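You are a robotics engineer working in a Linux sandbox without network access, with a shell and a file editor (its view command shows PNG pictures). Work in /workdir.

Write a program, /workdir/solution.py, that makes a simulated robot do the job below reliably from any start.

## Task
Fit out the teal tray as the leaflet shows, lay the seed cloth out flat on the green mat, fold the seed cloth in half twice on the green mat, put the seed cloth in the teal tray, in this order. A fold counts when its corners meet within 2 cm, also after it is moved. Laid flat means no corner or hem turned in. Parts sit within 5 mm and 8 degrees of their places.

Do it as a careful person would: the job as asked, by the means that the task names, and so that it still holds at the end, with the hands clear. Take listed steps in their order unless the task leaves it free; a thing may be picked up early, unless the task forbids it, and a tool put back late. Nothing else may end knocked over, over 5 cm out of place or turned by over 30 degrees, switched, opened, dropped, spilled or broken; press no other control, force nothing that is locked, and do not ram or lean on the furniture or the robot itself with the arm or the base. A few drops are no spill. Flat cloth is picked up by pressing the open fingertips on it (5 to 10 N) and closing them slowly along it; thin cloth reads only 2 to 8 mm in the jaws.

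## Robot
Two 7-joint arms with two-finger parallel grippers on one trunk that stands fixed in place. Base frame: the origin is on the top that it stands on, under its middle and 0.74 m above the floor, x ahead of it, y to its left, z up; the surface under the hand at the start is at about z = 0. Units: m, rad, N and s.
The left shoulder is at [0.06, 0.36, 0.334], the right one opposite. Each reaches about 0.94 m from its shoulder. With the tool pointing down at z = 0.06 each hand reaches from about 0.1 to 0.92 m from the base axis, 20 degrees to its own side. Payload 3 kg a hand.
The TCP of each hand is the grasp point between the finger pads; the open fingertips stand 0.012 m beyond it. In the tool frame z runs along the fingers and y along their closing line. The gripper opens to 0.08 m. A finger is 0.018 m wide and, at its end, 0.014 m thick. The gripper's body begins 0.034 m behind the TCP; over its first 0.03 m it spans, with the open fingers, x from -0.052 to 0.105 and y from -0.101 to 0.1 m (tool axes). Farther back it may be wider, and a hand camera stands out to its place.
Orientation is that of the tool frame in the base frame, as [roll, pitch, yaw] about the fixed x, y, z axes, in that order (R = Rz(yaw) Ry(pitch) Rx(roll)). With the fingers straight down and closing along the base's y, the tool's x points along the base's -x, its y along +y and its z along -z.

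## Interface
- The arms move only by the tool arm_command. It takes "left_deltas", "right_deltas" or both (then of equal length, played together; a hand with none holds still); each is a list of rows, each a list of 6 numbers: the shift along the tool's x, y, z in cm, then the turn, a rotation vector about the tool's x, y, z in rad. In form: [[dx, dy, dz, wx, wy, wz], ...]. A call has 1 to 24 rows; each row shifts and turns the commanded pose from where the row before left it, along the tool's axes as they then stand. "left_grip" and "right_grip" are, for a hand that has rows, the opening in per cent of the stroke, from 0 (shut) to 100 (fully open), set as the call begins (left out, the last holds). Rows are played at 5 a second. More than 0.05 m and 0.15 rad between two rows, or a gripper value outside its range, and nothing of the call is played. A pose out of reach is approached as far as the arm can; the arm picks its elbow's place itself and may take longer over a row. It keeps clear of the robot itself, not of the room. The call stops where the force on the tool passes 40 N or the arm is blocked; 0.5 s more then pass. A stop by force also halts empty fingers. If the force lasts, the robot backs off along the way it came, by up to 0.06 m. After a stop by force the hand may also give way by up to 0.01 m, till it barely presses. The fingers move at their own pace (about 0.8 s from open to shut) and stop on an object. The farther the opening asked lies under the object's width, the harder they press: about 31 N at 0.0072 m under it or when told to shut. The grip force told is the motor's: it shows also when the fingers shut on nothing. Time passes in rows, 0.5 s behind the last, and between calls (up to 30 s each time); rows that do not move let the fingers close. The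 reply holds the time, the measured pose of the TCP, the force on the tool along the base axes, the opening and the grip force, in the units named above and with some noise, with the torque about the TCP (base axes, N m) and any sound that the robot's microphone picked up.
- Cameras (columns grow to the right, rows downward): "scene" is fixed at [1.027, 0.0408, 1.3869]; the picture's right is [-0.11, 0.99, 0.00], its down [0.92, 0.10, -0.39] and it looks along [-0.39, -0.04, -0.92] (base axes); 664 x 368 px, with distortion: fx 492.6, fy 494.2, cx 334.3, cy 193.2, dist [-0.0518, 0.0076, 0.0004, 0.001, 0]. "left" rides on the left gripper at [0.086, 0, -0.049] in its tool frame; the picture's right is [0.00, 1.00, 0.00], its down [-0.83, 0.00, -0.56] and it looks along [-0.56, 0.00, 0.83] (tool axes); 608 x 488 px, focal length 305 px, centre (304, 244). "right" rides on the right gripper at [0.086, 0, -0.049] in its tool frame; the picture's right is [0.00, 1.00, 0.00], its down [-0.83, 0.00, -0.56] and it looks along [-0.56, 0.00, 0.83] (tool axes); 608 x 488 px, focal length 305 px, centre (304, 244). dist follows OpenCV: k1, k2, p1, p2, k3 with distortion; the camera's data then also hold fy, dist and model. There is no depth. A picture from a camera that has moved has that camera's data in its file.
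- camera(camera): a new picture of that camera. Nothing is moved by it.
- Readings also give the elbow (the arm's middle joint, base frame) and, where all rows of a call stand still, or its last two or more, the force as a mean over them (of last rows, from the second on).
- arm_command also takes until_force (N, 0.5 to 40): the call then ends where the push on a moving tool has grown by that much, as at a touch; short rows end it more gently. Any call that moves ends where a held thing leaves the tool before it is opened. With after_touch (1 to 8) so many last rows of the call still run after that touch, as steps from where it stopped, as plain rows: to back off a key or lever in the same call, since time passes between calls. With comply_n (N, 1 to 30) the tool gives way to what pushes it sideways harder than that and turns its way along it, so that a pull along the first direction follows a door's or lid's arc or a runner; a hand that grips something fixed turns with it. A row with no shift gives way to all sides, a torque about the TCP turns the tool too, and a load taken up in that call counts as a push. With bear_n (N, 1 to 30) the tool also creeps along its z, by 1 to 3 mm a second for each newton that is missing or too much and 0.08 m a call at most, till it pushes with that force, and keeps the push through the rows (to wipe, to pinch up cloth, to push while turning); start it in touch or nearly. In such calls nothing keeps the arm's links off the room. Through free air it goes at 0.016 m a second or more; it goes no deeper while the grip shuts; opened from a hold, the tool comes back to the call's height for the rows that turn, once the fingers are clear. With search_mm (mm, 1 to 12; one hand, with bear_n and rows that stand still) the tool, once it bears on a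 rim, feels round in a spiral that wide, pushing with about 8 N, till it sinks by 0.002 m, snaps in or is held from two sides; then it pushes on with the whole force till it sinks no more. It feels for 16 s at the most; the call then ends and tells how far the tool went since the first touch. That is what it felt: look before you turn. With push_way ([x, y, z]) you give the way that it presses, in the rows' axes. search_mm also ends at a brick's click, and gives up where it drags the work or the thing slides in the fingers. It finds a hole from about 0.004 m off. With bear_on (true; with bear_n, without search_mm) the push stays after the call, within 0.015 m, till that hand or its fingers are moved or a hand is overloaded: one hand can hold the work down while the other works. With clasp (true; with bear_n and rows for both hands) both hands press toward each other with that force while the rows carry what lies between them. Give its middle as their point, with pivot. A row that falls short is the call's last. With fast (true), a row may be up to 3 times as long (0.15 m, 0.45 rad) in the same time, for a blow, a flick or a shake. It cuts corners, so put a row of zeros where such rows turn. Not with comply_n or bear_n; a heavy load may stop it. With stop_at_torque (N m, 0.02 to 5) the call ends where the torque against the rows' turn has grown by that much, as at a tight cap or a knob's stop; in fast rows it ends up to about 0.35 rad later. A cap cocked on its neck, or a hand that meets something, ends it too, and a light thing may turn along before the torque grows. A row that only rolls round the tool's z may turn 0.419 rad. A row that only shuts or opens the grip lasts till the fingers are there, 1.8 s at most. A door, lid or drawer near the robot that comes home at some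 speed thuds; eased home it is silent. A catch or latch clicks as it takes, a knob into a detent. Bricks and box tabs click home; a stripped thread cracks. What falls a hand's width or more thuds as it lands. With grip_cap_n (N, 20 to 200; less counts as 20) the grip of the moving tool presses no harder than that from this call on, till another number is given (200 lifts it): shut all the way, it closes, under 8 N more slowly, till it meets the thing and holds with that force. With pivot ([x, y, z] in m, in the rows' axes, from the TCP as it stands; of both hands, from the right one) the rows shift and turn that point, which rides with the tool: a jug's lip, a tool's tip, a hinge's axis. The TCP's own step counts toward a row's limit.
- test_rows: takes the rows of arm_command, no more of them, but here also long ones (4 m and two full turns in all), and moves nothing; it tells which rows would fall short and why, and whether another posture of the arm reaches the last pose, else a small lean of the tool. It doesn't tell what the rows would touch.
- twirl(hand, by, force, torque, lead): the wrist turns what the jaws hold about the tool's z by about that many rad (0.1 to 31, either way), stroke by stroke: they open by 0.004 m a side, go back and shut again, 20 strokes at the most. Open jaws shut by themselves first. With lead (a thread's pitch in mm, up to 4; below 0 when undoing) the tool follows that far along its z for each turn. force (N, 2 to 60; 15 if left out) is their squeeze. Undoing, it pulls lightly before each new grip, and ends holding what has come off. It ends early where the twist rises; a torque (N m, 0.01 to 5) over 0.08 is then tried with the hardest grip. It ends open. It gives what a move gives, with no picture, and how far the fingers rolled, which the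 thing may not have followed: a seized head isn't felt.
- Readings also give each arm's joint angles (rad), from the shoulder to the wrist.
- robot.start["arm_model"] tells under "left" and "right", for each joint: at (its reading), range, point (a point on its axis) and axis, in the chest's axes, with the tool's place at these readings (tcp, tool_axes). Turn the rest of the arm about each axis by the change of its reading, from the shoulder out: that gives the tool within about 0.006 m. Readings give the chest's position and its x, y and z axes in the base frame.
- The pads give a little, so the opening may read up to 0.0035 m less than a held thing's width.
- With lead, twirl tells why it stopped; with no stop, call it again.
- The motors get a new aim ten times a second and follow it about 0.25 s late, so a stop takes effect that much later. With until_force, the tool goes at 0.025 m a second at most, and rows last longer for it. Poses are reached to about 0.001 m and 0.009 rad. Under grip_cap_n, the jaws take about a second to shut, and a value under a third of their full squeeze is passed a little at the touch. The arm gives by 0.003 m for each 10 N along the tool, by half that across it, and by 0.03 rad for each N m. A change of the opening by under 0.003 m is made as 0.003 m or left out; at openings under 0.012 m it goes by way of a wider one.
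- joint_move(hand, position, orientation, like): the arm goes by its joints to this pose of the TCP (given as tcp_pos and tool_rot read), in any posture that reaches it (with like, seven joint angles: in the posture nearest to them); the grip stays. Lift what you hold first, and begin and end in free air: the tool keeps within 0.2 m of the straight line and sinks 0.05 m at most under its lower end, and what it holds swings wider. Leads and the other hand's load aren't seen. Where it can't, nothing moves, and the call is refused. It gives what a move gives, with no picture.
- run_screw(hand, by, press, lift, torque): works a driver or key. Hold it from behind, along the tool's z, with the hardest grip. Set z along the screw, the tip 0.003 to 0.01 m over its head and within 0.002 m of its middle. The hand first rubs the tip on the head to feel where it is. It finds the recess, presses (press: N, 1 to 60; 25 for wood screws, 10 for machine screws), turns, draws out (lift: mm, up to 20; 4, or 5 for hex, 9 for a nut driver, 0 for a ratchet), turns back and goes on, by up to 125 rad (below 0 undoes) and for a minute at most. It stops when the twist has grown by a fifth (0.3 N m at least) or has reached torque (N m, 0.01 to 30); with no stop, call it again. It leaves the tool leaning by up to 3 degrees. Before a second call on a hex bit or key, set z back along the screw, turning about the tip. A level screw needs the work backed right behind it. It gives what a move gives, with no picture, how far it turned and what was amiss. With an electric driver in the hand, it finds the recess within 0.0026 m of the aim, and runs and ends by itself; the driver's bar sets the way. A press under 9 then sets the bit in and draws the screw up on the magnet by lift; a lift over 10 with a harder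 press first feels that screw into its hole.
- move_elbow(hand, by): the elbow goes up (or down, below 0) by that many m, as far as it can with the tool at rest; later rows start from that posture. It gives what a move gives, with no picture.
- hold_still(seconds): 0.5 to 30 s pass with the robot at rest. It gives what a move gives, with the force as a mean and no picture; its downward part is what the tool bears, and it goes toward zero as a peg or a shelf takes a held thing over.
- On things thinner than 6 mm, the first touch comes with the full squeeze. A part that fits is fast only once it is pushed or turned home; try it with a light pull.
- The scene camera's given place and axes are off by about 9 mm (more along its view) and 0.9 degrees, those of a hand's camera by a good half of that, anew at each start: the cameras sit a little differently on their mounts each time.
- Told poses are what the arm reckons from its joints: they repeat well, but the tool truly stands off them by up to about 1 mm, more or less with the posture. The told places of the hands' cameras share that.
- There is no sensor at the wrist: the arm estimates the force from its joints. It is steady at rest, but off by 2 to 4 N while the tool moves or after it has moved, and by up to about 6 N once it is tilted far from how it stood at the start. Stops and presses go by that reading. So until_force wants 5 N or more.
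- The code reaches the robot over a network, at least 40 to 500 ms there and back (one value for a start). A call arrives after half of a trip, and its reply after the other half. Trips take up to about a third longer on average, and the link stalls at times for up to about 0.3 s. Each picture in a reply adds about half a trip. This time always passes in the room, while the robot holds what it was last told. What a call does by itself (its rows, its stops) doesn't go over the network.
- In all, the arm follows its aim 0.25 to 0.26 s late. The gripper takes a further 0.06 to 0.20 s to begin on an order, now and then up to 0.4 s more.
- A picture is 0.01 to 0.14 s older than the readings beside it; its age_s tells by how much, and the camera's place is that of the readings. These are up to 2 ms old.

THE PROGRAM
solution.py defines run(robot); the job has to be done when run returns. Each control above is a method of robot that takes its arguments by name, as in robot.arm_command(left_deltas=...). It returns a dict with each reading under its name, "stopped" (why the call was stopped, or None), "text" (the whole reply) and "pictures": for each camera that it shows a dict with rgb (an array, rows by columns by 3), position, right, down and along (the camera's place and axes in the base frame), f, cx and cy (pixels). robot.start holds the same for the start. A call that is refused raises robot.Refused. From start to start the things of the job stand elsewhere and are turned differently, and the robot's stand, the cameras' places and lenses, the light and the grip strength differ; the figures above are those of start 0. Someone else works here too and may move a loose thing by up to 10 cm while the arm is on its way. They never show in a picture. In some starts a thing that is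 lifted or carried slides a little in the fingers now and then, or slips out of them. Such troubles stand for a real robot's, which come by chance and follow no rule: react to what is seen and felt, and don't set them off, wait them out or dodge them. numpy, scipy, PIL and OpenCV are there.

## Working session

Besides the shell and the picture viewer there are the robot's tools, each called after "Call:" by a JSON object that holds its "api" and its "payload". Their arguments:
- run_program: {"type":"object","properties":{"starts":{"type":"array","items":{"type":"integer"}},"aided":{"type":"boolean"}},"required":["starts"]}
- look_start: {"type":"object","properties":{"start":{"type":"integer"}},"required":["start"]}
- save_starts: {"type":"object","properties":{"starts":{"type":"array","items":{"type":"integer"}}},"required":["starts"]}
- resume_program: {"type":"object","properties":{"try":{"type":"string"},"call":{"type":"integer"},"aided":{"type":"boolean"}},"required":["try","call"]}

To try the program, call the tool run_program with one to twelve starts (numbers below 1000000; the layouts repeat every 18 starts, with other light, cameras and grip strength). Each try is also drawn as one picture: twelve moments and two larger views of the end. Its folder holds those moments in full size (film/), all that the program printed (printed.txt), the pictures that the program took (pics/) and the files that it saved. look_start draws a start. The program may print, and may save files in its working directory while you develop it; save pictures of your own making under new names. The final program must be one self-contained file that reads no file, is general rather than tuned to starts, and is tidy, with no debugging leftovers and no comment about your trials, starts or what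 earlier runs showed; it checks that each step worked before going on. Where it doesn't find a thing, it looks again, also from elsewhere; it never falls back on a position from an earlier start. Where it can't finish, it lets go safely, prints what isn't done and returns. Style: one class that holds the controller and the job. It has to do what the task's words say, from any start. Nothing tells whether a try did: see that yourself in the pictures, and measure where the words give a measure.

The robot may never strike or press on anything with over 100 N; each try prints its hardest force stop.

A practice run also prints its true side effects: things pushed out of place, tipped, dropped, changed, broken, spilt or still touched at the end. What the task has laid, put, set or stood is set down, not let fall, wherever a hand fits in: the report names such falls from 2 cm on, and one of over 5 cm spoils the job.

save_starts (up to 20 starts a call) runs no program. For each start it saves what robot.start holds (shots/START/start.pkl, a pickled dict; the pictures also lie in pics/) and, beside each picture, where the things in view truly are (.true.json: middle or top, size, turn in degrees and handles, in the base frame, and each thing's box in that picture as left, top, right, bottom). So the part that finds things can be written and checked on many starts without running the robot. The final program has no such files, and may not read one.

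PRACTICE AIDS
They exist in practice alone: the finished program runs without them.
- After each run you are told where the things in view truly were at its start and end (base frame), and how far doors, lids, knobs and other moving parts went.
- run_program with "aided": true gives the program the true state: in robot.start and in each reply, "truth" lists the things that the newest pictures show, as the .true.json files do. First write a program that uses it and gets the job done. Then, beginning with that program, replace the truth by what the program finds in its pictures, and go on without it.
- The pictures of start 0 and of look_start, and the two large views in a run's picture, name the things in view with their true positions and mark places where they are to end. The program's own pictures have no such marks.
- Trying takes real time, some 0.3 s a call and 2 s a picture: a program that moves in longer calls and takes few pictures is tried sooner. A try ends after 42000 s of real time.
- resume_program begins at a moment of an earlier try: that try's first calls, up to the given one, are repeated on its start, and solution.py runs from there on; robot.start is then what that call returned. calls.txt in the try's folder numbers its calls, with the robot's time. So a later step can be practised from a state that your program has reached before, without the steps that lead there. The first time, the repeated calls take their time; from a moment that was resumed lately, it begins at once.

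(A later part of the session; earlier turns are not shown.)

```bash
cd /workdir && cat src/e_class.py
```

```text
# ---------------------------------------------------------------- room for the hands

def hand_points(p):
    """Points on the hand's body and camera at a pose."""
    local = [np.array(list(product(*(np.linspace(a, b, n) for a, b, n in zip(low, high, counts)))))
             for (low, high), counts in zip(HAND_BOXES, ((3, 9, 3), (7, 3, 3)))]
    return p[:3] + np.vstack(local) @ tool_axes(p).T


def finger_points(p, opening):
    """Points on the ends of the two fingers at a pose."""
    spans = [sign * (opening / 2 + thick) for sign in (-1, 1) for thick in (0.0, 0.007, 0.014)]
    return p[:3] + np.array(list(product((-0.009, 0.0, 0.009), spans, (TIP,)))) @ tool_axes(p).T


def beyond_box(points, place, size):
    """Roughly how far points are beside an upright box."""
    return (np.abs((points[:, :2] - place[:2]) @ turned(place[3])[:2, :2]) - np.array(size[:2]) / 2).max(1)


def shoulder(hand):
    return np.array([0.06, 0.36 * SIDE[hand]])


def arm_of(hand, p):
    """From the shoulder to the wrist, as seen from above."""
    return p[:2] - 0.3 * tool_axes(p)[:2, 2] - shoulder(hand)


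def in_reach(hand, p, margin=0.3):
    """Whether the wrist gets to a pose, and the last joint is in range there."""
    arm = arm_of(hand, p)
    twist = SIDE[hand] * (p[3] - heading(arm))
    return 0.27 < np.linalg.norm(arm) < REACH and -3.64 + margin < twist < 2.07 - margin


def gap_between(left, right):
    """Roughly the least room between the two hands and forearms."""
    hands, arms = [], []
    for hand, p in zip(HANDS, (left, right)):
        hands.append(hand_points(p))
        wrist = p[:3] - 0.31 * tool_axes(p)[:, 2]
        back = shoulder(hand) - wrist[:2]
        rise = np.interp(np.linalg.norm(back), (0.35, 0.6, 0.8), (1.3, 0.6, 0.15))
        forearm = [wrist + at(unit(back) * d, rise * max(d - 0.09, 0.0)) for d in np.linspace(0, 0.33, 12)]
        arms.append(np.vstack([np.linspace(p[:3] - 0.13 * tool_axes(p)[:, 2], wrist, 7), forearm]))

    def least(a, b):
        return np.linalg.norm(a[:, None] - b, axis=-1).min()

    return min(least(*hands) - 0.005, least(*arms) - 0.115,
               least(hands[0], arms[1]) - 0.06, least(hands[1], arms[0]) - 0.06)


def hem_grip(hem, inward, yaw):
    """A pinch across a hem: one fingertip stays on the cloth while the other scrapes the hem up to it."""
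    return SimpleNamespace(pose=pose(hem + (HEM_DEPTH - HEM_OPENING / 2) * inward, TIP + 0.01, yaw),
                           opening=HEM_OPENING, follow=HEM_OPENING / 2 * inward)


def straddle_grip(point, yaw, opening):
    """A pinch that gathers a tip of the cloth from both sides."""
    return SimpleNamespace(pose=pose(point, TIP + 0.01, yaw), opening=opening, follow=np.zeros(2))


class Trouble(Exception):
    """A step of the job did not work."""


class Slip(Trouble):
    """A hand lost what it held."""


class SproutingTrayJob:
    """The controller and the job."""

    def __init__(self, robot):
        self.robot = robot
        self.state = robot.start
        self.aim = {hand: np.zeros(6) for hand in HANDS}
        self.aim = {hand: self.measured(hand) for hand in HANDS}
        self.gains = {hand: np.ones(3, np.float32) for hand in HANDS}
        self.mounts = {hand: np.zeros(6) for hand in HANDS}
        self.mat = self.leaflet = self.tray = self.board = self.label = self.clearance = None
        self.laths = []
        self.misses = []

    # ------------------------------------------------------------ motion

    def measured(self, hand):
        axes = Rotation.from_euler("xyz", self.state[hand + "_tool_rot"]).as_matrix()
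        pitch, roll, yaw = Rotation.from_matrix(axes @ FLIP).as_euler("yxz")
        p = self.state[hand + "_tcp_pos"]
        return pose(p, p[2], self.aim[hand][3] + wrap(yaw - self.aim[hand][3]), -pitch, roll)

    def width(self, hand):
        return self.state[hand + "_gripper_width"]

    def force(self, hand):
        return np.array(self.state.get(hand + "_mean force", self.state[hand + "_force"]))

    def move(self, paths, step=0.045, opening=None, rest=0, **options):
        """Move hands together through their poses; returns why they were stopped, if they were."""
        paths = {hand: np.vstack([self.aim[hand], path]) for hand, path in paths.items()}
        poses = {hand: [path[0]] for hand, path in paths.items()}
        for leg in range(1, len(next(iter(paths.values())))):
            spans = [path[leg] - path[leg - 1] for path in paths.values()]
            count = max(max(np.linalg.norm(s[:3]) / step, np.hypot(s[3], np.hypot(s[4], s[5])) / 0.125) for s in spans)
            for hand, path in paths.items():
                poses[hand] += list(np.linspace(path[leg - 1], path[leg], max(1, int(np.ceil(count))) + 1)[1:])
        rows = {hand: [self.row(a, b) for a, b in zip(line, line[1:])] + [[0.0] * 6] * rest
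                for hand, line in poses.items()}
        if opening is not None:
            options.update({hand + "_grip": float(np.clip(100 * opening / STROKE, 0, 100)) for hand in paths})
        for first in range(0, len(next(iter(rows.values()))), 24):
            self.state = self.robot.arm_command(**{hand + "_deltas": line[first:first + 24]
                                                   for hand, line in rows.items()}, **options)
            for hand, line in poses.items():
                self.aim[hand] = line[min(first + 24, len(line) - 1)]
                reached = self.measured(hand)
                if self.state["stopped"] or "bear_n" in options or np.linalg.norm((reached - self.aim[hand])[:3]) > 0.008:
                    self.aim[hand] = reached
            if self.state["stopped"]:
                break
        return self.state["stopped"]

    @staticmethod
    def row(start, end):
        axes = tool_axes(start)
        turn = Rotation.from_matrix(axes.T @ tool_axes(end)).as_rotvec()
        return [float(v) for v in (*(100 * (end - start)[:3] @ axes), *turn)]

    def holds(self, hand):
        return self.width(hand) > 0.0008

    def carry(self, paths, **options):
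        """Move hands that hold something, and go no further if they lose it or are stopped."""
        stopped = self.move(paths, **options)
        if not all(self.holds(hand) for hand in paths):
            raise Slip("what was held slipped from the fingers")
        if stopped and "until_force" not in options:
            raise Trouble(stopped)

    def stay(self, hands, rows=1, **options):
        return self.move({hand: self.aim[hand] for hand in hands}, rest=rows - 1, **options)

    def unwind(self):
        """Bring raised arms that have wound themselves round at the shoulder back to their plain posture."""
        for hand, p in self.aim.items():
            if abs(self.state[hand + "_joint angles"][2]) > 0.55 and p[2] > 0.16:
                out = SIDE[hand] * heading(arm_of(hand, p))
                try:
                    self.state = self.robot.joint_move(
                        hand=hand, position=p[:3].tolist(), like=[-out, 0.0, 0.0, 2.2, 0.0, 1.0, SIDE[hand] * p[3] - out],
                        orientation=Rotation.from_matrix(tool_axes(p)).as_euler("xyz").tolist())
                except self.robot.Refused:
                    continue

    def look(self, hand):
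        return self.corrected(make_view(self.robot.camera(camera=hand)["pictures"][hand], hand, self.width(hand)))

    def corrected(self, view):
        view.rgb = np.where(view.rgb.min(-1, keepdims=True) > 250, view.rgb, view.rgb * self.gains[view.hand])
        return remounted(view, self.mounts[view.hand])

    def boxes(self, skip=None):
        """The rigid things on the table, as places and sizes of boxes that stand on it."""
        boxes = [(lath, (*LATH[:2], lath_ends(lath)[:, 2].max() + LATH[2] / 2)) for lath in self.laths if lath is not skip]
        if self.board is not None:
            boxes += [(self.board, BOARD)] + [(beside(self.board, (x, 0.0), 0.0), (0.008, BOARD[1], 0.016)) for x in RIBS]
        if self.tray is not None:
            boxes += [(self.tray, (*TRAY[:2], TRAY_FLOOR)), (beside(self.tray, POCKET, 0.0), (0.014, 0.026, 0.034))]
            for sign in (-1, 1):
                boxes += [(beside(self.tray, (0.113 * sign, 0.0), 0.0), (0.004, *TRAY[1:])),
                          (beside(self.tray, (0.0, 0.113 * sign), 0.0), (TRAY[0], 0.004, TRAY[2]))]
        if self.label is not None and self.label is not skip:
            boxes.append((self.label, (0.01, PLATE[1], self.label[2] + PLATE[2] / 2)))
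        return boxes

    def room_at(self, p, opening=None, skip=None):
        """The least room between a hand and the rigid things; its fingers count if an opening is given."""
        points = hand_points(p) if opening is None else np.vstack([hand_points(p), finger_points(p, opening)])
        rooms = [points[:, 1].min() - (self.mat[1] - 0.65)]
        if self.leaflet is not None:
            ahead = points[:, :2] @ self.leaflet.normal - self.leaflet.depth + 0.48 * points[:, 2]
            aside = np.abs(points[:, 1] - self.mat[1]) - 0.28
            rooms.append(np.max([0.9 * ahead, aside, points[:, 2] - 0.27], 0).min())
        rooms += [np.maximum(beyond_box(points, place, size), points[:, 2] - size[2]).min() for place, size in self.boxes(skip)]
        return min(rooms)

    # ------------------------------------------------------------ finding the way about

    def survey(self):
        """Find the mat, and calibrate both cameras on its edges."""
        self.move({hand: camera_pose((0.44, 0.24 * SIDE[hand]), 0.40, 0.0, -0.3) for hand in HANDS}, opening=STROKE)
        views = [self.look(hand) for hand in HANDS]
        mat = locate_mat(views)
        if mat is None:
            raise Trouble("the green mat was not found")
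        for ahead, aside, z, yaw in ((0.0, 0.26, 0.27, 1.57), (0.15, 0.2, 0.32, 2.6)):
            self.move({hand: camera_pose(mat[:2] + [ahead, aside * SIDE[hand]], z, -yaw * SIDE[hand], -0.1)
                       for hand in HANDS})
            views += [self.look(hand) for hand in HANDS]
        self.gains, self.mounts, self.mat, share = calibrate(views, mat)
```

```bash
cd /workdir && cat src/f_parts.py
```

```text
        self.leaflet = locate_leaflet([self.corrected(view) for view in views[2:4]], self.mat)

    def table(self, pitch=0.004):
        return table_grid((0.16, self.mat[1] - 0.64), (self.mat[0] + 0.27, self.mat[1] + 0.56), pitch)

    def seat(self, slot):
        return beside(self.tray, (0.0, slot), TRAY_FLOOR + LATH[2] / 2)

    def look_round(self, wider=0.0):
        """Find the tray, the board, the laths and the free part of the mat, from three sides."""
        self.rise(HANDS)
        views = []
        for x, aside, z, yaw, pitch in ((0.41, 0.38, 0.33, 0.4, -0.2), (0.5, 0.47, 0.33, 1.57, -0.15), (0.66, 0.25, 0.31, 2.8, -0.1)):
            self.move({hand: camera_pose((x, self.mat[1] + max(aside - wider, 0.25) * SIDE[hand]), z + wider / 2, -yaw * SIDE[hand], pitch)
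                       for hand in HANDS}, opening=STROKE)
            views += [self.look(hand) for hand in HANDS]
            self.unwind()
        grid = self.table()
        allowed = np.ones(grid.shape[:2], np.float32)
        if self.leaflet is not None:
            allowed[(grid @ self.leaflet.normal < self.leaflet.depth) & (np.abs(grid[..., 1] - self.mat[1]) < 0.24)] = 0
        self.tray = locate_tray(views[0::2], grid)
        self.board = locate_board(views[1::2], grid[:-15])
        self.laths = locate_laths(views, grid, allowed, [] if self.tray is None else [self.seat(slot) for slot in SLOTS])
        green = np.any([sample(mat_mask(view.rgb).astype(np.float32), project(view, at(grid, 0.0))) > 0.5 for view in views], 0)
        taken = (covered(grid - self.mat[:2], self.mat[2], np.full(2, self.mat[3] - 0.02), 0.004) > 0.5) & ~green
        self.clearance = 0.004 * cv2.distanceTransform((~taken).astype(np.uint8), cv2.DIST_L2, 3)
        PARTS(self)

    def see_tray(self, hand):
        """Find the tray afresh from above; returns the view."""
        for z in (0.27, 0.37, 0.3):
            self.travel(hand, camera_pose(beside(self.tray, (-0.06, 0.0), 0.0), z, self.tray[3], -0.25))
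            view = self.look(hand)
            tray = locate_tray([view], self.table())
            if tray is not None:
                moved, self.tray = np.linalg.norm((tray - self.tray)[:2]), tray
                TRAYERR(self)
                if moved < 0.02:
                    return view
        raise Trouble("the tray was not found")

    def tray_stayed(self, hand):
        """Whether the tray is still where it was seen."""
        tray, share = fit_tray([self.look(hand)], self.tray)
        NOTE('   stayed', np.round((tray - self.tray)[[0, 1, 3]] * 1000, 1), round(share, 2))
        ahead, aside = (tray - self.tray)[:2] @ turned(self.tray[3])[:2, :2]
        return share > 0.3 and abs(ahead) < 0.01 and abs(aside) < 0.004

    # ------------------------------------------------------------ moving rigid things

    def rise(self, hands):
        low = {hand: raised(self.aim[hand], SAFE_HEIGHT - self.aim[hand][2]) for hand in hands
               if self.aim[hand][2] < SAFE_HEIGHT - 0.03}
        if low:
            self.move(low, step=0.03)

    def travel(self, hand, goal):
        """Take one hand to a pose by a way that is clear of the table's things, and park the other."""
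        other, start = OTHER[hand], self.aim[hand]
        holding = self.width(hand) < STROKE - 0.01 and self.state[hand + "_grasp_force"] > 5
        self.rise([other])
        parked = pose((0.5, self.mat[1] + SIDE[other] * 0.53 + 0.03), 0.38, -0.3 * SIDE[other])
        if np.linalg.norm(self.aim[other] - parked) > 0.02:
            self.move({other: parked})
        ends = [raised(p, max(SAFE_HEIGHT - p[2], 0.0)) for p in (start, goal)]
        path = [ends[0], *(shifted(p, (max(0.46 - p[0], 0.0), 0.0)) for p in ends), ends[1], goal]
        if np.linalg.norm((goal - start)[:2]) < 0.12 and min(start[2], goal[2]) > 0.1:
            path = [goal]
        path = [p for p, before in zip(path, [start] + path) if np.linalg.norm(p - before) > 1e-4] or [goal]
        (self.carry if holding else self.move)({hand: path}, step=0.035, rest=1)
        if np.linalg.norm(self.aim[hand] - goal) > 0.004:
            self.move({hand: raised(self.aim[hand], max(0.2 - self.aim[hand][2], 0.0))})
            self.unwind()
            self.move({hand: [ends[1], goal]}, step=0.025, rest=1)
        if np.linalg.norm(self.aim[hand] - goal) > 0.004:
            raise Trouble("the " + hand + " hand could not get to its place")

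    def lower(self, hand, goal, clear):
        """Bring a hand down to a pose, feeling its way over the last stretch; returns by how much it fell short."""
        if self.aim[hand][2] > goal[2] + clear + 0.002 and self.move({hand: raised(goal, clear)}, step=0.02):
            return clear
        for _ in range(2):
            self.move({hand: goal}, step=0.004, until_force=7)
            if self.measured(hand)[2] - goal[2] < 0.006:
                break
        LOG('lowered', self, [hand])
        return self.measured(hand)[2] - goal[2]

    def release(self, hand, opening):
        self.stay([hand], 1, opening=opening)
        self.move({hand: shifted(raised(self.aim[hand], 0.06), -0.06 * tool_axes(self.aim[hand])[:2, 2])}, step=0.02)

    # ------------------------------------------------------------ the laths

    def lath_grips(self, hand, lath, offsets):
        """The ways in which a hand can take a lath, the best first; an offset puts its middle ahead of the fingers."""
        grips, boxes = [], self.boxes(lath)
        jaws = ((0.046, 0.0), (0.039, 0.0), (0.032, 0.0), (0.036, 0.005), (0.036, -0.005))
        for turns, offset, (opening, aside) in product(range(-2, 3), offsets, jaws):
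            place = pose(lath, lath[2], lath[3] + turns * np.pi, lath[4] * (-1) ** turns)
            p = bringing(pose((offset, aside), 0.0, 0.0), place)
            if not in_reach(hand, p):
                continue
            tips = finger_points(p, opening)
            floor = max([0.001] + [size[2] for box, size in boxes if beyond_box(tips, box, size).min() < 0.0025])
            depth = min(p[2] - floor - 0.0015, 0.003)
            bite = depth + (0.006 if abs(lath[5]) < 0.25 else 0.003 if abs(lath[5]) < 1.0 else 0.009)
            p[2] += TIP - depth
            missed = sum(np.linalg.norm((miss - p)[:2]) < 0.012 for miss in self.misses)
            if self.room_at(p, skip=lath) > 0.008 and self.room_at(raised(p, 0.1), STROKE) > 0.008 and bite > -0.001:
                worth = 100 * bite + 10 * opening - 20 * abs(aside) - 2 * abs(offset) - 0.05 * abs(p[3] + SIDE[hand] * 0.9) - 0.4 * missed
                grips.append(SimpleNamespace(pose=p, opening=opening, bite=bite, worth=worth,
                                             held=pose((offset, 0.0), depth - TIP, 0.0)))
        return sorted(grips, key=lambda grip: -grip.worth)

    def seating_grips(self, lath):
        """The grips with which the left hand can put a lath straight into the tray."""
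        grips = self.lath_grips("left", lath, (0.04,)) if abs(lath[5]) < 0.3 and abs(lath[4]) < 0.04 else []
        return [grip for grip in grips if grip.bite > 0.007 and np.linalg.norm(grip.pose[:2] - shoulder("left")) < 0.75]

    def take_lath(self, hand, lath, grip):
        """Take a lath, after a last look at it from just above."""
        self.move({hand: self.aim[hand]}, opening=STROKE)
        self.travel(hand, raised(grip.pose, 0.1))
        view = self.look(hand)
        now, share = fit_lath([view], [yellowness(view)], lath, [0.01, 0.01, FIXED, 0.05, FIXED, FIXED], (16, 8, 4, 2))
        NOTE('   hover', hand, np.round((now - lath)[[0, 1, 3]] * 1000, 1), round(share, 2), 'bite %.1f open %.0f s %.0f' % (grip.bite * 1000, grip.opening * 1000, grip.held[0] * 1000))
        if share < 0.25 or np.linalg.norm((now - lath)[:2]) > 0.025:
            raise Trouble("the lath is no longer where it was seen")
        goal = shifted(grip.pose, now - lath) + [0, 0, 0, now[3] - lath[3], 0, 0]
        goal[:2] += (turned(now[3] - lath[3]) - np.eye(3))[:2, :2] @ (grip.pose - lath)[:2]
        self.stay([hand], 1, opening=grip.opening)
        short = self.lower(hand, goal, 0.025)
        if short < grip.bite - 0.0015:
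            self.stay([hand], 1, opening=0.0)
            LOG('shut', self, [hand])
            self.move({hand: raised(self.aim[hand], 0.008)}, step=0.004)
            if 0.008 < self.width(hand) < 0.029:
                self.laths = [other for other in self.laths if other is not lath]
                self.carry({hand: raised(self.aim[hand], 0.06)}, step=0.02)
                LOG('lifted', self, [hand])
                return grip.held - [0, 0, max(short, 0.0), 0, 0, 0]
        self.misses.append(grip.pose)
        self.release(hand, grip.opening)
        raise Trouble("a lath could not be taken")

    def free_place(self, hand, held):
        """Where on the mat a hand can lay its lath for the left hand."""
        places = np.array([pose(self.mat[:2] + [x, y], LATH[2] / 2, yaw)
                           for x, y, yaw in product(*[np.arange(-0.165, 0.17, 0.015)] * 2, np.pi / 4 * np.arange(-4, 5))])
        along, across = (places[:, None, :2] + np.linspace(-0.109, 0.109, 9)[:, None] * way(places[:, 3] + turn).T[:, None]
                         for turn in (0.0, np.pi / 2))
        own, hands = (sample(self.clearance, (spots - self.table()[0, 0])[..., ::-1] / 0.004, 1.0) for spots in (along, across))
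        worth = (np.minimum(own.min(1), 0.07) + 0.01 * np.minimum(hands / 0.02, 1).sum(1)
                 - 0.003 * np.abs(places[:, 3] - self.aim[hand][3]) - 0.1 * np.abs(places[:, 1] - self.mat[1] - 0.08))
        for k in np.argsort(-worth):
            if (own[k].min() < 0.02 or np.abs(along[k] - self.mat[:2]).max() > self.mat[3] / 2 - 0.03
                    or any(beyond_box(along[k], box, size).min() < 0.05 for box, size in self.boxes())):
                continue
            p = bringing(held, places[k])
            if in_reach(hand, p) and self.room_at(p) > 0.003 and self.seating_grips(places[k]):
                return places[k]
        raise Trouble("there is no room on the mat for a lath")

    def lay_lath(self, hand, held):
        """Lay a held lath flat on the mat; returns its place. One that is held on edge is then tipped over."""
        place = self.free_place(hand, held)
        goal = bringing(held, place)
        NOTE('   stage', np.round(place, 3), np.round(goal, 3))
        if self.width(hand) > 0.017:
            self.travel(hand, raised(goal, 0.1))
            self.lower(hand, raised(goal, -0.002), 0.018)
        else:
            side = left_of(way(goal[3])) * np.sign(cross(way(goal[3]), self.mat[:2] - goal[:2]) or 1.0)
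            goal = shifted(goal, -0.018 * side)
            self.travel(hand, raised(goal, 0.1))
            self.lower(hand, raised(goal, 0.004), 0.018)
            self.stay([hand], 1, opening=0.05)
            start = pose(goal, TIP + 0.018, goal[3])
            self.move({hand: [start, shifted(start, 0.036 * side)]}, step=0.006, rest=1)
        self.release(hand, 0.05)
        return place

    def lath_in_hand(self, hand, held):
        """How a lath lies in a hand, seen against the mat, or None if its end is out of sight."""
        self.carry({hand: shifted(self.aim[hand], -0.2 * left_of(way(self.tray[3])))}, rest=1)
        view = seen_from_hand(self.look(hand), self.measured(hand))
        image = yellowness(view)
        points = np.linspace([-0.095, 0, 0], [-0.03, 0, 0], 131) + [0, 0, held[2]]
        yellow = sample(image, project(view, points)[None])[0] > 0.3
        if yellow[:12].any() or not yellow.any():
            return None
        guess = held + [points[yellow.argmax(), 0] + LATH[0] / 2 - held[0], 0, 0, 0, 0, 0]
        now, share = fit_lath([view], [image], guess, [0.01, 0.002, 0.002, 0.01, 0.05, FIXED], (24, 10, 5, 3), LATH - [0.001, 0.0013, 0.001])
        NOTE('   in hand', np.round(now * 1000, 1), round(share, 2), round(held[2] * 1000, 1))
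        return now if share > 0.4 else None

    def seat_lath(self, held, slot):
        """Lower the left hand's lath into a slot."""
        hand = "left"
        for _ in range(3):
            self.see_tray(hand)
            now = self.lath_in_hand(hand, held)
            if now is None:
                break
            goal = bringing(now, self.seat(slot))
            self.carry({hand: [raised(goal, 0.12), raised(goal, 0.07)]}, step=0.03, rest=1)
            if self.tray_stayed(hand):
                short = self.lower(hand, raised(goal, -0.003), 0.04) - 0.003
                NOTE('   short %.1f' % (short * 1000))
                if short < 0.005 and self.holds(hand):
                    self.release(hand, 0.031)
                    return
            self.carry({hand: raised(self.aim[hand], 0.05)}, step=0.02)
        self.lay_lath(hand, held)

    def bring_lath(self, loose, slot):
        """Bring the handiest of the loose laths into a slot, by way of the mat if need be."""
        direct = [(grip.worth, lath, grip) for lath in loose for grip in self.seating_grips(lath)[:1]]
        if not direct:
            options = [(grip.worth - 2 * np.linalg.norm(lath[:2] - self.mat[:2]) - np.linalg.norm(lath[:2] - shoulder(hand)), hand, lath, grip)
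                       for lath in loose for hand in HANDS for grip in self.lath_grips(hand, lath, np.arange(-0.09, 0.091, 0.015))[:1]]
            if not options:
                raise Trouble("no loose lath can be reached")
            _, hand, lath, grip = max(options, key=lambda option: option[0])
            lath = self.lay_lath(hand, self.take_lath(hand, lath, grip))
            direct = [(0.0, lath, self.seating_grips(lath)[0])]
        _, lath, grip = max(direct, key=lambda option: option[0])
        held = self.take_lath("left", lath, grip)
        if self.width("left") > 0.019:
            self.seat_lath(held, slot)
        else:
            self.lay_lath("left", held)

    def fit_laths(self):
        """Fill the tray's four slots."""
        failures = 0
        for _ in range(ROUNDS):
            self.look_round(0.07 * (failures % 3))
            try:
                if self.tray is None:
                    raise Trouble("the tray was not found")
                self.label = None if self.board is None else beside(self.board, HOLDER, BOARD[2] + PLATE_HEIGHT)
                slots = [slot_of(lath, self.tray) for lath in self.laths]
                empty = [slot for slot in SLOTS if slot not in slots]
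                if not empty:
                    return
                self.bring_lath([lath for lath, slot in zip(self.laths, slots) if slot is None], empty[0])
                failures = 0
            except Trouble as trouble:
                NOTE('TROUBLE', trouble)
                failures += 1
                if failures > GIVE_UP: raise
        raise Trouble("the laths are not all in their slots")

    # ------------------------------------------------------------ the label

    def see_label(self, hand, label, lean, height):
        """Look from above at a label that should stand at a place; returns where it stands, or None."""
        self.travel(hand, raised(pose(label, label[2], label[3], lean), height))
        place, share = fit_label(self.look(hand), label, [0.006, 0.006, FIXED, 0.05, FIXED, FIXED], 0.034)
        NOTE('   label', np.round(place * 1000, 1), round(share, 2), [(t['centre'], t['yaw'], t['tilt']) for t in TRUE(self, 'white seed label')])
        return place if share > 0.5 else None

    def take_label(self, hand, lean):
        """Take the label by the edges of its plate; returns its place in the hand."""
        self.move({hand: self.aim[hand]}, opening=STROKE)
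        for height in (0.09, 0.05):
            place = self.see_label(hand, self.label, lean, height)
            if place is None:
                raise Trouble("the label was not found")
            self.label = place
        held = pose((0.0, 0.0), -0.004, 0.0, lean)
        if self.lower(hand, bringing(held, place), 0.03) < 0.005:
            self.stay([hand], 1, opening=0.0)
            LOG('shut', self, [hand])
            if abs(self.width(hand) - PLATE[1]) < 0.006:
                self.label = None
                self.carry({hand: raised(self.aim[hand], 0.035)}, step=0.008)
                return held
        self.release(hand, STROKE)
        raise Trouble("the label could not be taken")

    def seat_label(self, hand, held):
        """Lower a held label into the tray's pocket."""
        for _ in range(5):
            self.see_tray(hand)
            seat = beside(self.tray, POCKET, POCKET_FLOOR + PLATE_HEIGHT)
            self.carry({hand: [raised(bringing(held, seat), z) for z in (0.09, 0.042)]}, step=0.025, rest=1)
            view = self.look(hand)
            now, share = fit_label(seen_from_hand(view, self.measured(hand)), held, [0.002, 0.001, 0.002, 0.05, 0.1, 0.02], 0.0)
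            pocket = locate_pocket(view, self.tray)
            NOTE('   in hand', np.round(now * 1000, 1).tolist(), round(share, 2), None if pocket is None else np.round((pocket - seat[:2]) * 1000, 1))
            held = now if share > 0.5 else held
            if pocket is not None:
                seat[:2] = pocket
                goal = bringing(held, seat)
                self.carry({hand: raised(goal, 0.032)}, step=0.005, rest=1)
                if self.lower(hand, raised(goal, -0.005), 0.04) > 0.012:
                    self.stay([hand], 3, bear_n=12, search_mm=4, push_way=(-UP @ tool_axes(goal)).tolist())
                    LOG('searched', self, [hand]); NOTE(self.state['text'][-300:])
                    self.lower(hand, pose(self.aim[hand], goal[2] - 0.005, *goal[3:]), 0.04)
                NOTE('   short %.1f' % ((self.measured(hand)[2] - goal[2]) * 1000))
                if abs(self.measured(hand)[2] - goal[2]) < 0.0042 and self.holds(hand):
                    self.stay([hand], 10, bear_n=25); LOG('pushed', self, [hand])
                    self.release(hand, 0.07)
                    self.label = seat
                    return
            self.carry({hand: raised(self.aim[hand], 0.04)}, step=0.01)
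        raise Trouble("the label would not go into the pocket")

    def fit_label(self):
        pocket = beside(self.tray, POCKET, 0.0)
        options = [(max(abs(np.linalg.norm(arm_of(hand, pose(p, 0.0, p[3], lean))) - 0.54) for p in (pocket, self.label))
                    + 0.1 * abs(lean), hand, lean) for hand in HANDS for lean in (-0.2, -0.1, 0.0, 0.1, 0.2)]
        _, hand, lean = min(options)
        NOTE('   label by', hand, lean)
        self.seat_label(hand, self.take_label(hand, lean))
        self.see_label(hand, self.label, lean, 0.08)
```

```bash
cd /workdir && cat src/g_cloth.py && cat dev/x9.py && cat dev/r_parts.py dev/r_cloth.py dev/r_flat.py
```

```text
    # ------------------------------------------------------------ handling the cloth

    def watch_pose(self, hand):
        return camera_pose(self.mat[:2] + [0.0, 0.2 * SIDE[hand]], 0.41, -SIDE[hand] * np.pi / 2, -0.05)

    def rest_pose(self, hand):
        return pose(self.mat[:2] + [-0.05, 0.38 * SIDE[hand]], 0.3, -SIDE[hand] * np.pi / 2)

    def see_cloth(self):
        self.move({hand: self.watch_pose(hand) for hand in HANDS}, opening=STROKE)
        views = [self.look(hand) for hand in HANDS]
        self.leaflet = locate_leaflet(views, self.mat) or self.leaflet
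        edge = cloth_outline(views, self.mat, self.leaflet)
        if edge is None:
            raise Trouble("the cloth was not found")
        return edge

    def can_pinch(self, hand, grip):
        on_table = np.abs(grip.pose[1] - self.mat[1]) < 0.2 and grip.pose[0] < self.mat[0] + 0.21
        return on_table and in_reach(hand, grip.pose) and self.room_at(grip.pose, grip.opening) > 0.003

    def grips_at(self, hand, edge, tip):
        """The ways in which a hand can pinch a tip of the cloth, each with a cost."""
        grips = []
        for sign in (1, -1):
            near, hem, far = edge[(tip.index + sign * np.array([4, 10, 22])) % len(edge)]
            inward = sign * left_of(unit(far - near))
            width = chord(edge, hem, inward)
            for yaw in heading(far - near) + np.pi * np.arange(-2, 3):
                grips.append((0.0, hem_grip(hem, inward, yaw) if width > 0.03 else
                              straddle_grip(hem + inward * width / 2, yaw, 0.046)))
        for yaw in heading(tip.inward) + np.pi * np.arange(-2, 3):
            grips.append((0.5 * (tip.angle > 75), straddle_grip(tip.point + 0.022 * tip.inward, yaw, 0.046)))
        return [(cost + sum(0.6 for p in self.misses if np.linalg.norm((p - grip.pose)[:4] * [1, 1, 0, 0.03]) < 0.012), grip)
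                for cost, grip in grips if self.can_pinch(hand, grip)]

    def pinch(self, grips):
        """Press the open fingertips on the cloth, close them, and lift a little."""
        idle = {hand: [self.rest_pose(hand)] * 2 for hand in HANDS if hand not in grips}
        openings = {hand + "_grip": 100 * grip.opening / STROKE for hand, grip in grips.items()}
        self.move({**idle, **{hand: [raised(grip.pose, 0.15), raised(grip.pose, 0.025)] for hand, grip in grips.items()}},
                  **openings)
        self.move({hand: grip.pose for hand, grip in grips.items()}, step=0.013)
        self.stay(grips, 5, bear_n=8)
        LOG('pressed', self)
        self.move({hand: shifted(self.aim[hand], grip.follow) for hand, grip in grips.items()},
                  step=0.012, rest=2, opening=0.0, bear_n=8)
        LOG('pinch', self)
        self.move({hand: raised(self.aim[hand], 0.012) for hand in grips}, opening=0.0, rest=1)
        LOG('lifted', self)
        missed = [grip.pose for hand, grip in grips.items() if not self.holds(hand)]
        if missed:
            self.misses += missed
            self.let_go(grips)
        return not missed

    def let_go(self, hands):
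        self.stay(hands, 1, opening=0.04)
        self.move({hand: raised(self.aim[hand], 0.1) for hand in hands})

    def smooth_down(self, hands, ahead, layers):
        """Let go of a hem that was laid down moving ahead, and stroke it flat with the rear finger."""
        opening, lean = 0.03, 0.3
        self.stay(hands, 1, opening=opening)
        SNAP(self, 'open', hands)
        paths = {}
        for hand in hands:
            start = self.aim[hand]
            tilted = pose((0, 0), 0, start[3], 0, lean * np.sign(cross(way(start[3]), ahead)))
            tips = finger_points(tilted, opening)
            heel = tips[np.argsort(tips[:, 2])[:2]].mean(0)
            paths[hand] = [shifted(raised(tilted, layers * LAYER + z - heel[2]), start[:2] + s * ahead - heel[:2])
                           for s, z in ((-0.022, 0.012), (-0.002, 0.011), (0.014, 0.007), (0.022, 0.003))]
        self.move(paths, step=0.01)
        self.stay(hands, 2, bear_n=6)
        LOG('smoothed', self)
        self.move({hand: [raised(self.aim[hand], 0.03), (raised(self.aim[hand], 0.11)) * [1, 1, 1, 1, 0, 0]] for hand in hands})

    # ------------------------------------------------------------ laying the cloth flat

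    def choose_tip(self, edge):
        """The grip for one hand on the tip that sticks out most."""
        options = [(cost - 12 * np.linalg.norm(tip.point - edge.mean(0)) - 4 * tip.point[0] + 0.01 * tip.angle
                    + 0.4 * (way(grip.pose[3]) @ tip.inward < 0) + 0.1 * abs(grip.pose[3] + SIDE[hand] * 2.3)
                    - SIDE[hand] * self.mat[1], hand, grip)
                   for tip in cloth_tips(edge) for hand in HANDS for cost, grip in self.grips_at(hand, edge, tip)]
        if not options:
            raise Trouble("no part of the cloth can be reached")
        _, hand, grip = min(options, key=lambda option: option[0])
        return {hand: grip}

    def choose_pair(self, edge, held):
        """The grips for both hands on the most promising two tips, or None."""
        pairs = [(pair_worth(edge, a, b, held), a, b) for a, b in combinations(cloth_tips(edge), 2)]
        best, choice = 0.25, None
        for worth, a, b in sorted(pairs, key=lambda pair: -pair[0]):
            for on_left, on_right in ((a, b), (b, a)) if worth > best else ():
                swing = wrap(np.pi / 2 - heading(on_left.point - on_right.point))
                for (cost_l, left), (cost_r, right) in product(self.grips_at("left", edge, on_left),
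                                                               self.grips_at("right", edge, on_right)):
                    askew = abs(left.pose[3] + swing + np.pi / 2) + abs(right.pose[3] + swing - np.pi / 2)
                    score = worth - 0.3 * (cost_l + cost_r) - 0.07 * askew - 0.03 * abs(swing)
                    if score > best and abs(swing) < 2.0 and min(
                            gap_between(shifted(left.pose, k * left.follow), shifted(right.pose, k * right.follow))
                            for k in (0, 1)) > 0.015:
                        best, choice = score, {"left": left, "right": right}
        return choice

    def trail(self, hand):
        """Let the cloth hang from one hand, and trail it across the mat; returns where it was let go."""
        side, mat = SIDE[hand], self.mat[:2]
        other = "right" if hand == "left" else "left"
        yaw = -side * 2.3
        self.move({other: self.rest_pose(other)})
        start = mat + [-0.17, -0.17 * side]
        start = shoulder(hand) + unit(start - shoulder(hand)) * min(np.linalg.norm(start - shoulder(hand)), 0.64)
        end = mat + [0.16, 0.15 * side]
        self.carry({hand: [raised(self.aim[hand], 0.04), pose(mat + [-0.05, 0.0], 0.32, yaw), pose(start, 0.44, yaw)]}, rest=3)
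        self.carry({hand: [pose(end + 0.15 * (start - end), 0.05, yaw), pose(end, 0.028, yaw)]}, step=0.03)
        self.let_go([hand])
        return [end]

    def spread(self):
        """Let the cloth hang taut between both hands, and trail it across the mat; returns where it was let go."""
        left, right = self.aim["left"], self.aim["right"]
        middle, span = (left[:2] + right[:2]) / 2, np.linalg.norm(left[:2] - right[:2])
        start = heading(left - right)
        swing = wrap(np.pi / 2 - start)
        askew = {hand: np.clip(self.aim[hand][3] + swing + SIDE[hand] * np.pi / 2, -1.5, 1.5) for hand in HANDS}

        def line(ahead, z, width, share):
            return {hand: pose(self.mat[:2] + [ahead, SIDE[hand] * width / 2], z,
                               share * askew[hand] - SIDE[hand] * np.pi / 2) for hand in HANDS}

        share = next((k for k in (1.0, 0.7, 0.4) if gap_between(*line(0.0, 0.4, span, k).values()) > 0.03), 0.0)
        top = line(-0.12, 0.40, span, share)
        self.carry({hand: [pose(middle + k * (self.mat[:2] + [-0.12, 0.0] - middle) + SIDE[hand] * span / 2 * way(start + k * swing),
                                0.03 + 0.37 * k ** 0.7, self.aim[hand][3] + k * (top[hand][3] - self.aim[hand][3]))
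                           for k in (0.03, 0.25, 0.5, 0.75, 1.0)] for hand in HANDS})
        LOG('up', self)
        self.carry(line(-0.12, 0.40, CLOTH + 0.02, share), step=0.01, until_force=5)
        LOG('stretched', self)
        span = self.aim["left"][1] - self.aim["right"][1] - 0.006
        if span > CLOTH + 0.008:
            raise Slip("the hands hold opposite corners")
        self.carry(line(-0.245, 0.40, span, share), step=0.025, rest=3)
        self.carry({hand: [line(ahead, z, span, share)[hand] for ahead, z in ((-0.235, 0.392), (-0.215, 0.375), (0.11, 0.045))]
                    for hand in HANDS}, step=0.03)
        self.carry(line(0.168, 0.024, span, share), step=0.015)
        LOG('laid', self)
        held = [self.aim[hand][:2] for hand in HANDS]
        if span > CLOTH - 0.07 and share * max(map(abs, askew.values())) < 0.6:
            self.smooth_down(HANDS, way(0.0), 1)
        else:
            self.let_go(HANDS)
        return held

    def lay_flat(self):
        """Open the cloth out pass by pass; returns its outline once it lies flat."""
        held, areas = [], []
        for _ in range(9):
            edge = self.see_cloth()
            if lies_flat(edge):
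                SHOW(self, edge, {}, 'FLAT')
                return edge
            areas.append(area_of(edge) / CLOTH ** 2)
            stuck = len(areas) > 2 and max(areas[-3:]) < min(0.65, areas[-3] + 0.05)
            grips = self.choose_pair(edge, held) if areas[-1] > 0.19 and not stuck else None
            grips = grips or self.choose_tip(edge)
            SHOW(self, edge, {h: g.pose for h, g in grips.items()})
            if not self.pinch(grips):
                continue
            self.misses = []
            try:
                held = self.spread() if len(grips) == 2 else self.trail(*grips)
            except Slip:
                LOG('slip', self)
                held = self.recover_cloth()
            if len(held) < 2:
                areas = []
        raise Trouble("the cloth would not lie flat")

    def recover_cloth(self):
        """After a slip, trail the cloth out with a hand that still holds it."""
        holding = sorted((hand for hand in HANDS if self.holds(hand) and self.width(hand) < 0.02), key=self.width)
        if holding:
            self.stay([hand for hand in HANDS if hand != holding[0]], 1, opening=STROKE)
            try:
                return self.trail(holding[0])
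            except Slip:
                pass
        self.let_go(HANDS)
        return []

    # ------------------------------------------------------------ folding the cloth

    def fold(self, edge, hands, direction, layers):
        """Carry the cloth's end over to its other end, with a hand at each corner or one in the middle."""
        corners = four_corners(edge)
        near, far = end_of(corners, -direction)[::-1], end_of(corners, direction)
        across = unit(near[0] - near[1])
        ahead, length = -left_of(across), np.linalg.norm(far.mean(0) - near.mean(0))
        width = np.linalg.norm(near[0] - near[1])
        if len(hands) == 2:
            offsets = {hand: SIDE[hand] * np.sign(across[1]) * (width / 2 - 0.022) for hand in hands}
            yaws = {hand: wrap(heading(across) + SIDE[hand] * np.pi / 2, np.pi) - SIDE[hand] * np.pi / 2 for hand in hands}
        else:
            offsets, yaws = {hands[0]: 0.0}, {hands[0]: wrap(heading(across), np.pi) - SIDE[hands[0]] * np.pi}
        grips = {}
        for hand in hands:
            spot = near.mean(0) + offsets[hand] * across
            hem = edge[np.linalg.norm(edge - spot, axis=1) < 0.014]
            grips[hand] = hem_grip(spot + ahead * np.median((hem - spot) @ ahead) if len(hem) else spot, ahead, yaws[hand])
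        SHOW(self, edge, {h: g.pose for h, g in grips.items()}, 'fold')
        if not self.pinch(grips):
            return False
        SNAP(self, 'pinched', hands)

        def over(end, s, height):
            turn = wrap(heading(end[0] - end[1]) - heading(across))
            side = unit(end[0] - end[1])
            return {hand: pose(end.mean(0) + offsets[hand] * side - s * left_of(side), TIP + height, yaws[hand] + turn)
                    for hand in hands}

        stops = [over(near, HEM_DEPTH + 0.024, 0.03), over((near + far) / 2, -0.008, length / 2 - HEM_DEPTH - 0.008),
                 over(far, -HEM_DEPTH - 0.05, 0.058)]
        self.carry({hand: [stop[hand] for stop in stops] for hand in hands}, step=0.02, rest=2)
        far = self.see_end(hands, far, ahead)
        SNAP(self, 'look', hands)
        stops = [over(far, -HEM_DEPTH - 0.015, 0.026), over(far, -HEM_DEPTH + 0.006, 2 * layers * LAYER + 0.008)]
        self.carry({hand: [stop[hand] for stop in stops] for hand in hands}, step=0.01, rest=1)
        LOG('over', self)
        self.smooth_down(hands, ahead, 2 * layers)
        return True

    def see_end(self, hands, corners, ahead):
        """Where the corners ahead of the holding hands lie now."""
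        found = corners.copy()
        for hand in hands:
            edge = cloth_outline([self.look(hand)], self.mat, self.leaflet, (self.aim[hand][:2] + 0.03 * ahead, ahead))
            for k, sign in enumerate((1, -1)):
                if edge is not None and np.linalg.norm(corners[k] - self.aim[hand][:2]) < 0.2:
                    seen = edge[np.argmax(edge @ (ahead + sign * left_of(ahead)))]
                    if np.linalg.norm(seen - corners[k]) < 0.04:
                        found[k] = seen
        NOTE('ends', np.round(corners * 1000).tolist(), np.round(found * 1000).tolist())
        return found

    def stow(self, edge):
        """Take the folded cloth by its four corners, and trail it into the tray."""
        hand = "left"
        corners = four_corners(edge)
        corner = corners[np.argmin(corners @ [1, 1])]
        inward = unit(corners.mean(0) - corner)
        grip = straddle_grip(corner + 0.032 * inward, heading(inward) - np.pi, 0.075)
        SHOW(self, edge, {hand: grip.pose}, 'stow')
        if not self.pinch({hand: grip}):
            return False
        SNAP(self, 'pinched', [hand, 'scene'])
        ahead, reach = way(self.tray[2] - np.pi / 4), np.linalg.norm(corners.mean(0) - corner)
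        start = self.aim[hand]

        def in_tray(s, height):
            return pose(self.tray[:2] + s * ahead, TIP + 0.016 + height, heading(ahead))

        self.carry({hand: [shifted(raised(start, 0.1), 0.06 * inward), shifted(raised(start, 0.25), 0.14 * inward),
                           in_tray(-reach - 0.05, 0.25)]}, step=0.03, rest=4)
        SNAP(self, 'hang', [hand, 'scene'])
        self.carry({hand: [in_tray(-reach - 0.02, 2 * reach - 0.02), in_tray(reach - 0.065, 0.025), in_tray(reach - 0.032, 0.008)]}, step=0.02)
        LOG('stowed', self)
        self.stay([hand], 1, opening=0.06)
        self.move({hand: raised(self.aim[hand], 0.15)})
        return True

def spread_of(job):
    c = np.array(TRUE(job)[0]['own_corners']); d = np.linalg.norm(c[:, None] - c, axis=-1)
    NOTE('   dist', np.round(d[np.triu_indices(4, 1)] * 1000).astype(int))
def C(job, tag): job.look('left'); NOTE('  ', tag, np.round(np.array(TRUE(job)[0]['own_corners']) * 1000).astype(int).tolist(), TRUE(job)[0]['top_z']); spread_of(job)

def slow_pinch(job, P, opening, force=8):
    hands = list(P)
    job.move({h: [raised(P[h], 0.12), raised(P[h], 0.025)] for h in hands}, opening=opening)
    job.move(P, step=0.013); job.stay(hands, 5, bear_n=force); LOG('pressed', job)
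    for k in range(1, 5): job.stay(hands, 1, opening=opening - 0.004 * k, bear_n=force)
    job.stay(hands, 3, opening=0.0, bear_n=force); LOG('pinch', job)
    job.move({h: raised(job.aim[h], 0.012) for h in hands}, opening=0.0, rest=1); LOG('lifted', job)
    return all(job.holds(h) for h in hands)

def halve(job, edge, facing, lay, sign, centre, pitch, opening, roll, low):
    c = four_corners(edge); along = way(facing + np.pi / 2)
    l, r = end_of(c, along).mean(0), end_of(c, -along).mean(0)
    facing = heading(l - r) - np.pi / 2; half = max(np.linalg.norm(l - r) / 2 - 0.02, 0.058)
    def line(mid, th, z, r=0, extra=0):
        return {h: pose(mid + SIDE[h] * (half + extra) * way(th + np.pi / 2), z, th - SIDE[h] * np.pi / 2, pitch, -SIDE[h] * sign * r) for h in HANDS}
    def go(*stops, **k): job.carry({h: [s[h] for s in stops] for h in HANDS}, **k)
    job.move(line((l + r) / 2, facing, 0.22, 0, 0.05))
    if not slow_pinch(job, line((l + r) / 2, facing, 0.024), opening, 9): return False
    SNAP(job, 'pinched')
    half = np.linalg.norm((job.aim['left'] - job.aim['right'])[:2]) / 2
    L = CLOTH / 2 - opening / 2
    Q = lambda s, z, r=0: line(centre + sign * (s + CLOTH / 4 - opening / 2) * way(lay), lay, TIP + z, r)
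    go(line((l + r) / 2, facing, TIP + L + 0.015), step=0.02, rest=2)
    D = DRAG
    go(Q(-L - D - 0.02, L + 0.03), step=0.02, rest=4); C(job, 'hang')
    go(Q(-L - D - 0.005, L + 0.02, 0.15 * roll), Q(-D - 0.04, 0.065, roll), step=0.02); C(job, '60')
    go(Q(-D / 2 - 0.01, 0.055, roll), step=0.02); C(job, '55')
    go(Q(-0.01, low, roll), step=0.02); C(job, 'low')
    LOG('laid', job); SNAP(job, 'laid', ['right', 'scene'])
    job.move(Q(0, low, roll), opening=0.03, rest=2); SNAP(job, 'open'); C(job, 'open')
    job.move({h: [Q(0.035, low + 0.03, roll)[h], line(centre, lay, 0.2, 0, 0.05)[h]] for h in HANDS}, step=0.03)
    return True

def run(robot):
    job = RESUME(robot)
    edge = job.see_cloth()
    if FIRST:
        if not halve(job, edge, 0, np.pi / 4, 1, job.mat[:2] + [0.01, 0], 0.0, 0.04, 0.0, 0.008): return
        edge = job.see_cloth(); SHOW(job, edge); spread_of(job)
    if not halve(job, edge, -np.pi / 4, LAY, SIGN, job.mat[:2] + [0.0, 0], 0.2, 0.04, ROLL, LOW): return
    edge = job.see_cloth(); SHOW(job, edge); spread_of(job)

def run(robot):
    job = SproutingTrayJob(robot)
    job.survey()
    try:
        job.fit_laths()
        NOTE('LATHS DONE')
        job.fit_label()
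    except Trouble as e:
        print(e); NOTE('TROUBLE', e)
    job.travel('left', camera_pose(job.tray[:2] + [0.13, 0], 0.3, -2.9, -0.1)); job.look('left')
    for t in job._truth or []:
        if 'label' in t['name']: NOTE(t)

def run(robot):
    job = SproutingTrayJob(robot)
    job.survey(); TRUE_TRAY(job)
    try:
        edge = job.lay_flat()
        for hands, d, layers in ((HANDS, way(np.pi), 1), (['left'], way(-np.pi / 2), 2)):
            for _ in range(2):
                ok = job.fold(edge, hands, d, layers)
                edge = job.see_cloth()
                if ok: break
        job.stow(edge)
        job.move({'left': camera_pose(job.tray[:2] + [0, 0.15], 0.35, -np.pi / 2)}, opening=STROKE)
        job.look('left'); job._views = job._views[-1:] * 2; SHOW(job, None, {}, 'end', 0.25)
    except Trouble as e:
        print(e); NOTE('TROUBLE', e)

def run(robot):
    job = SproutingTrayJob(robot)
    job.survey()
    job.lay_flat()
```

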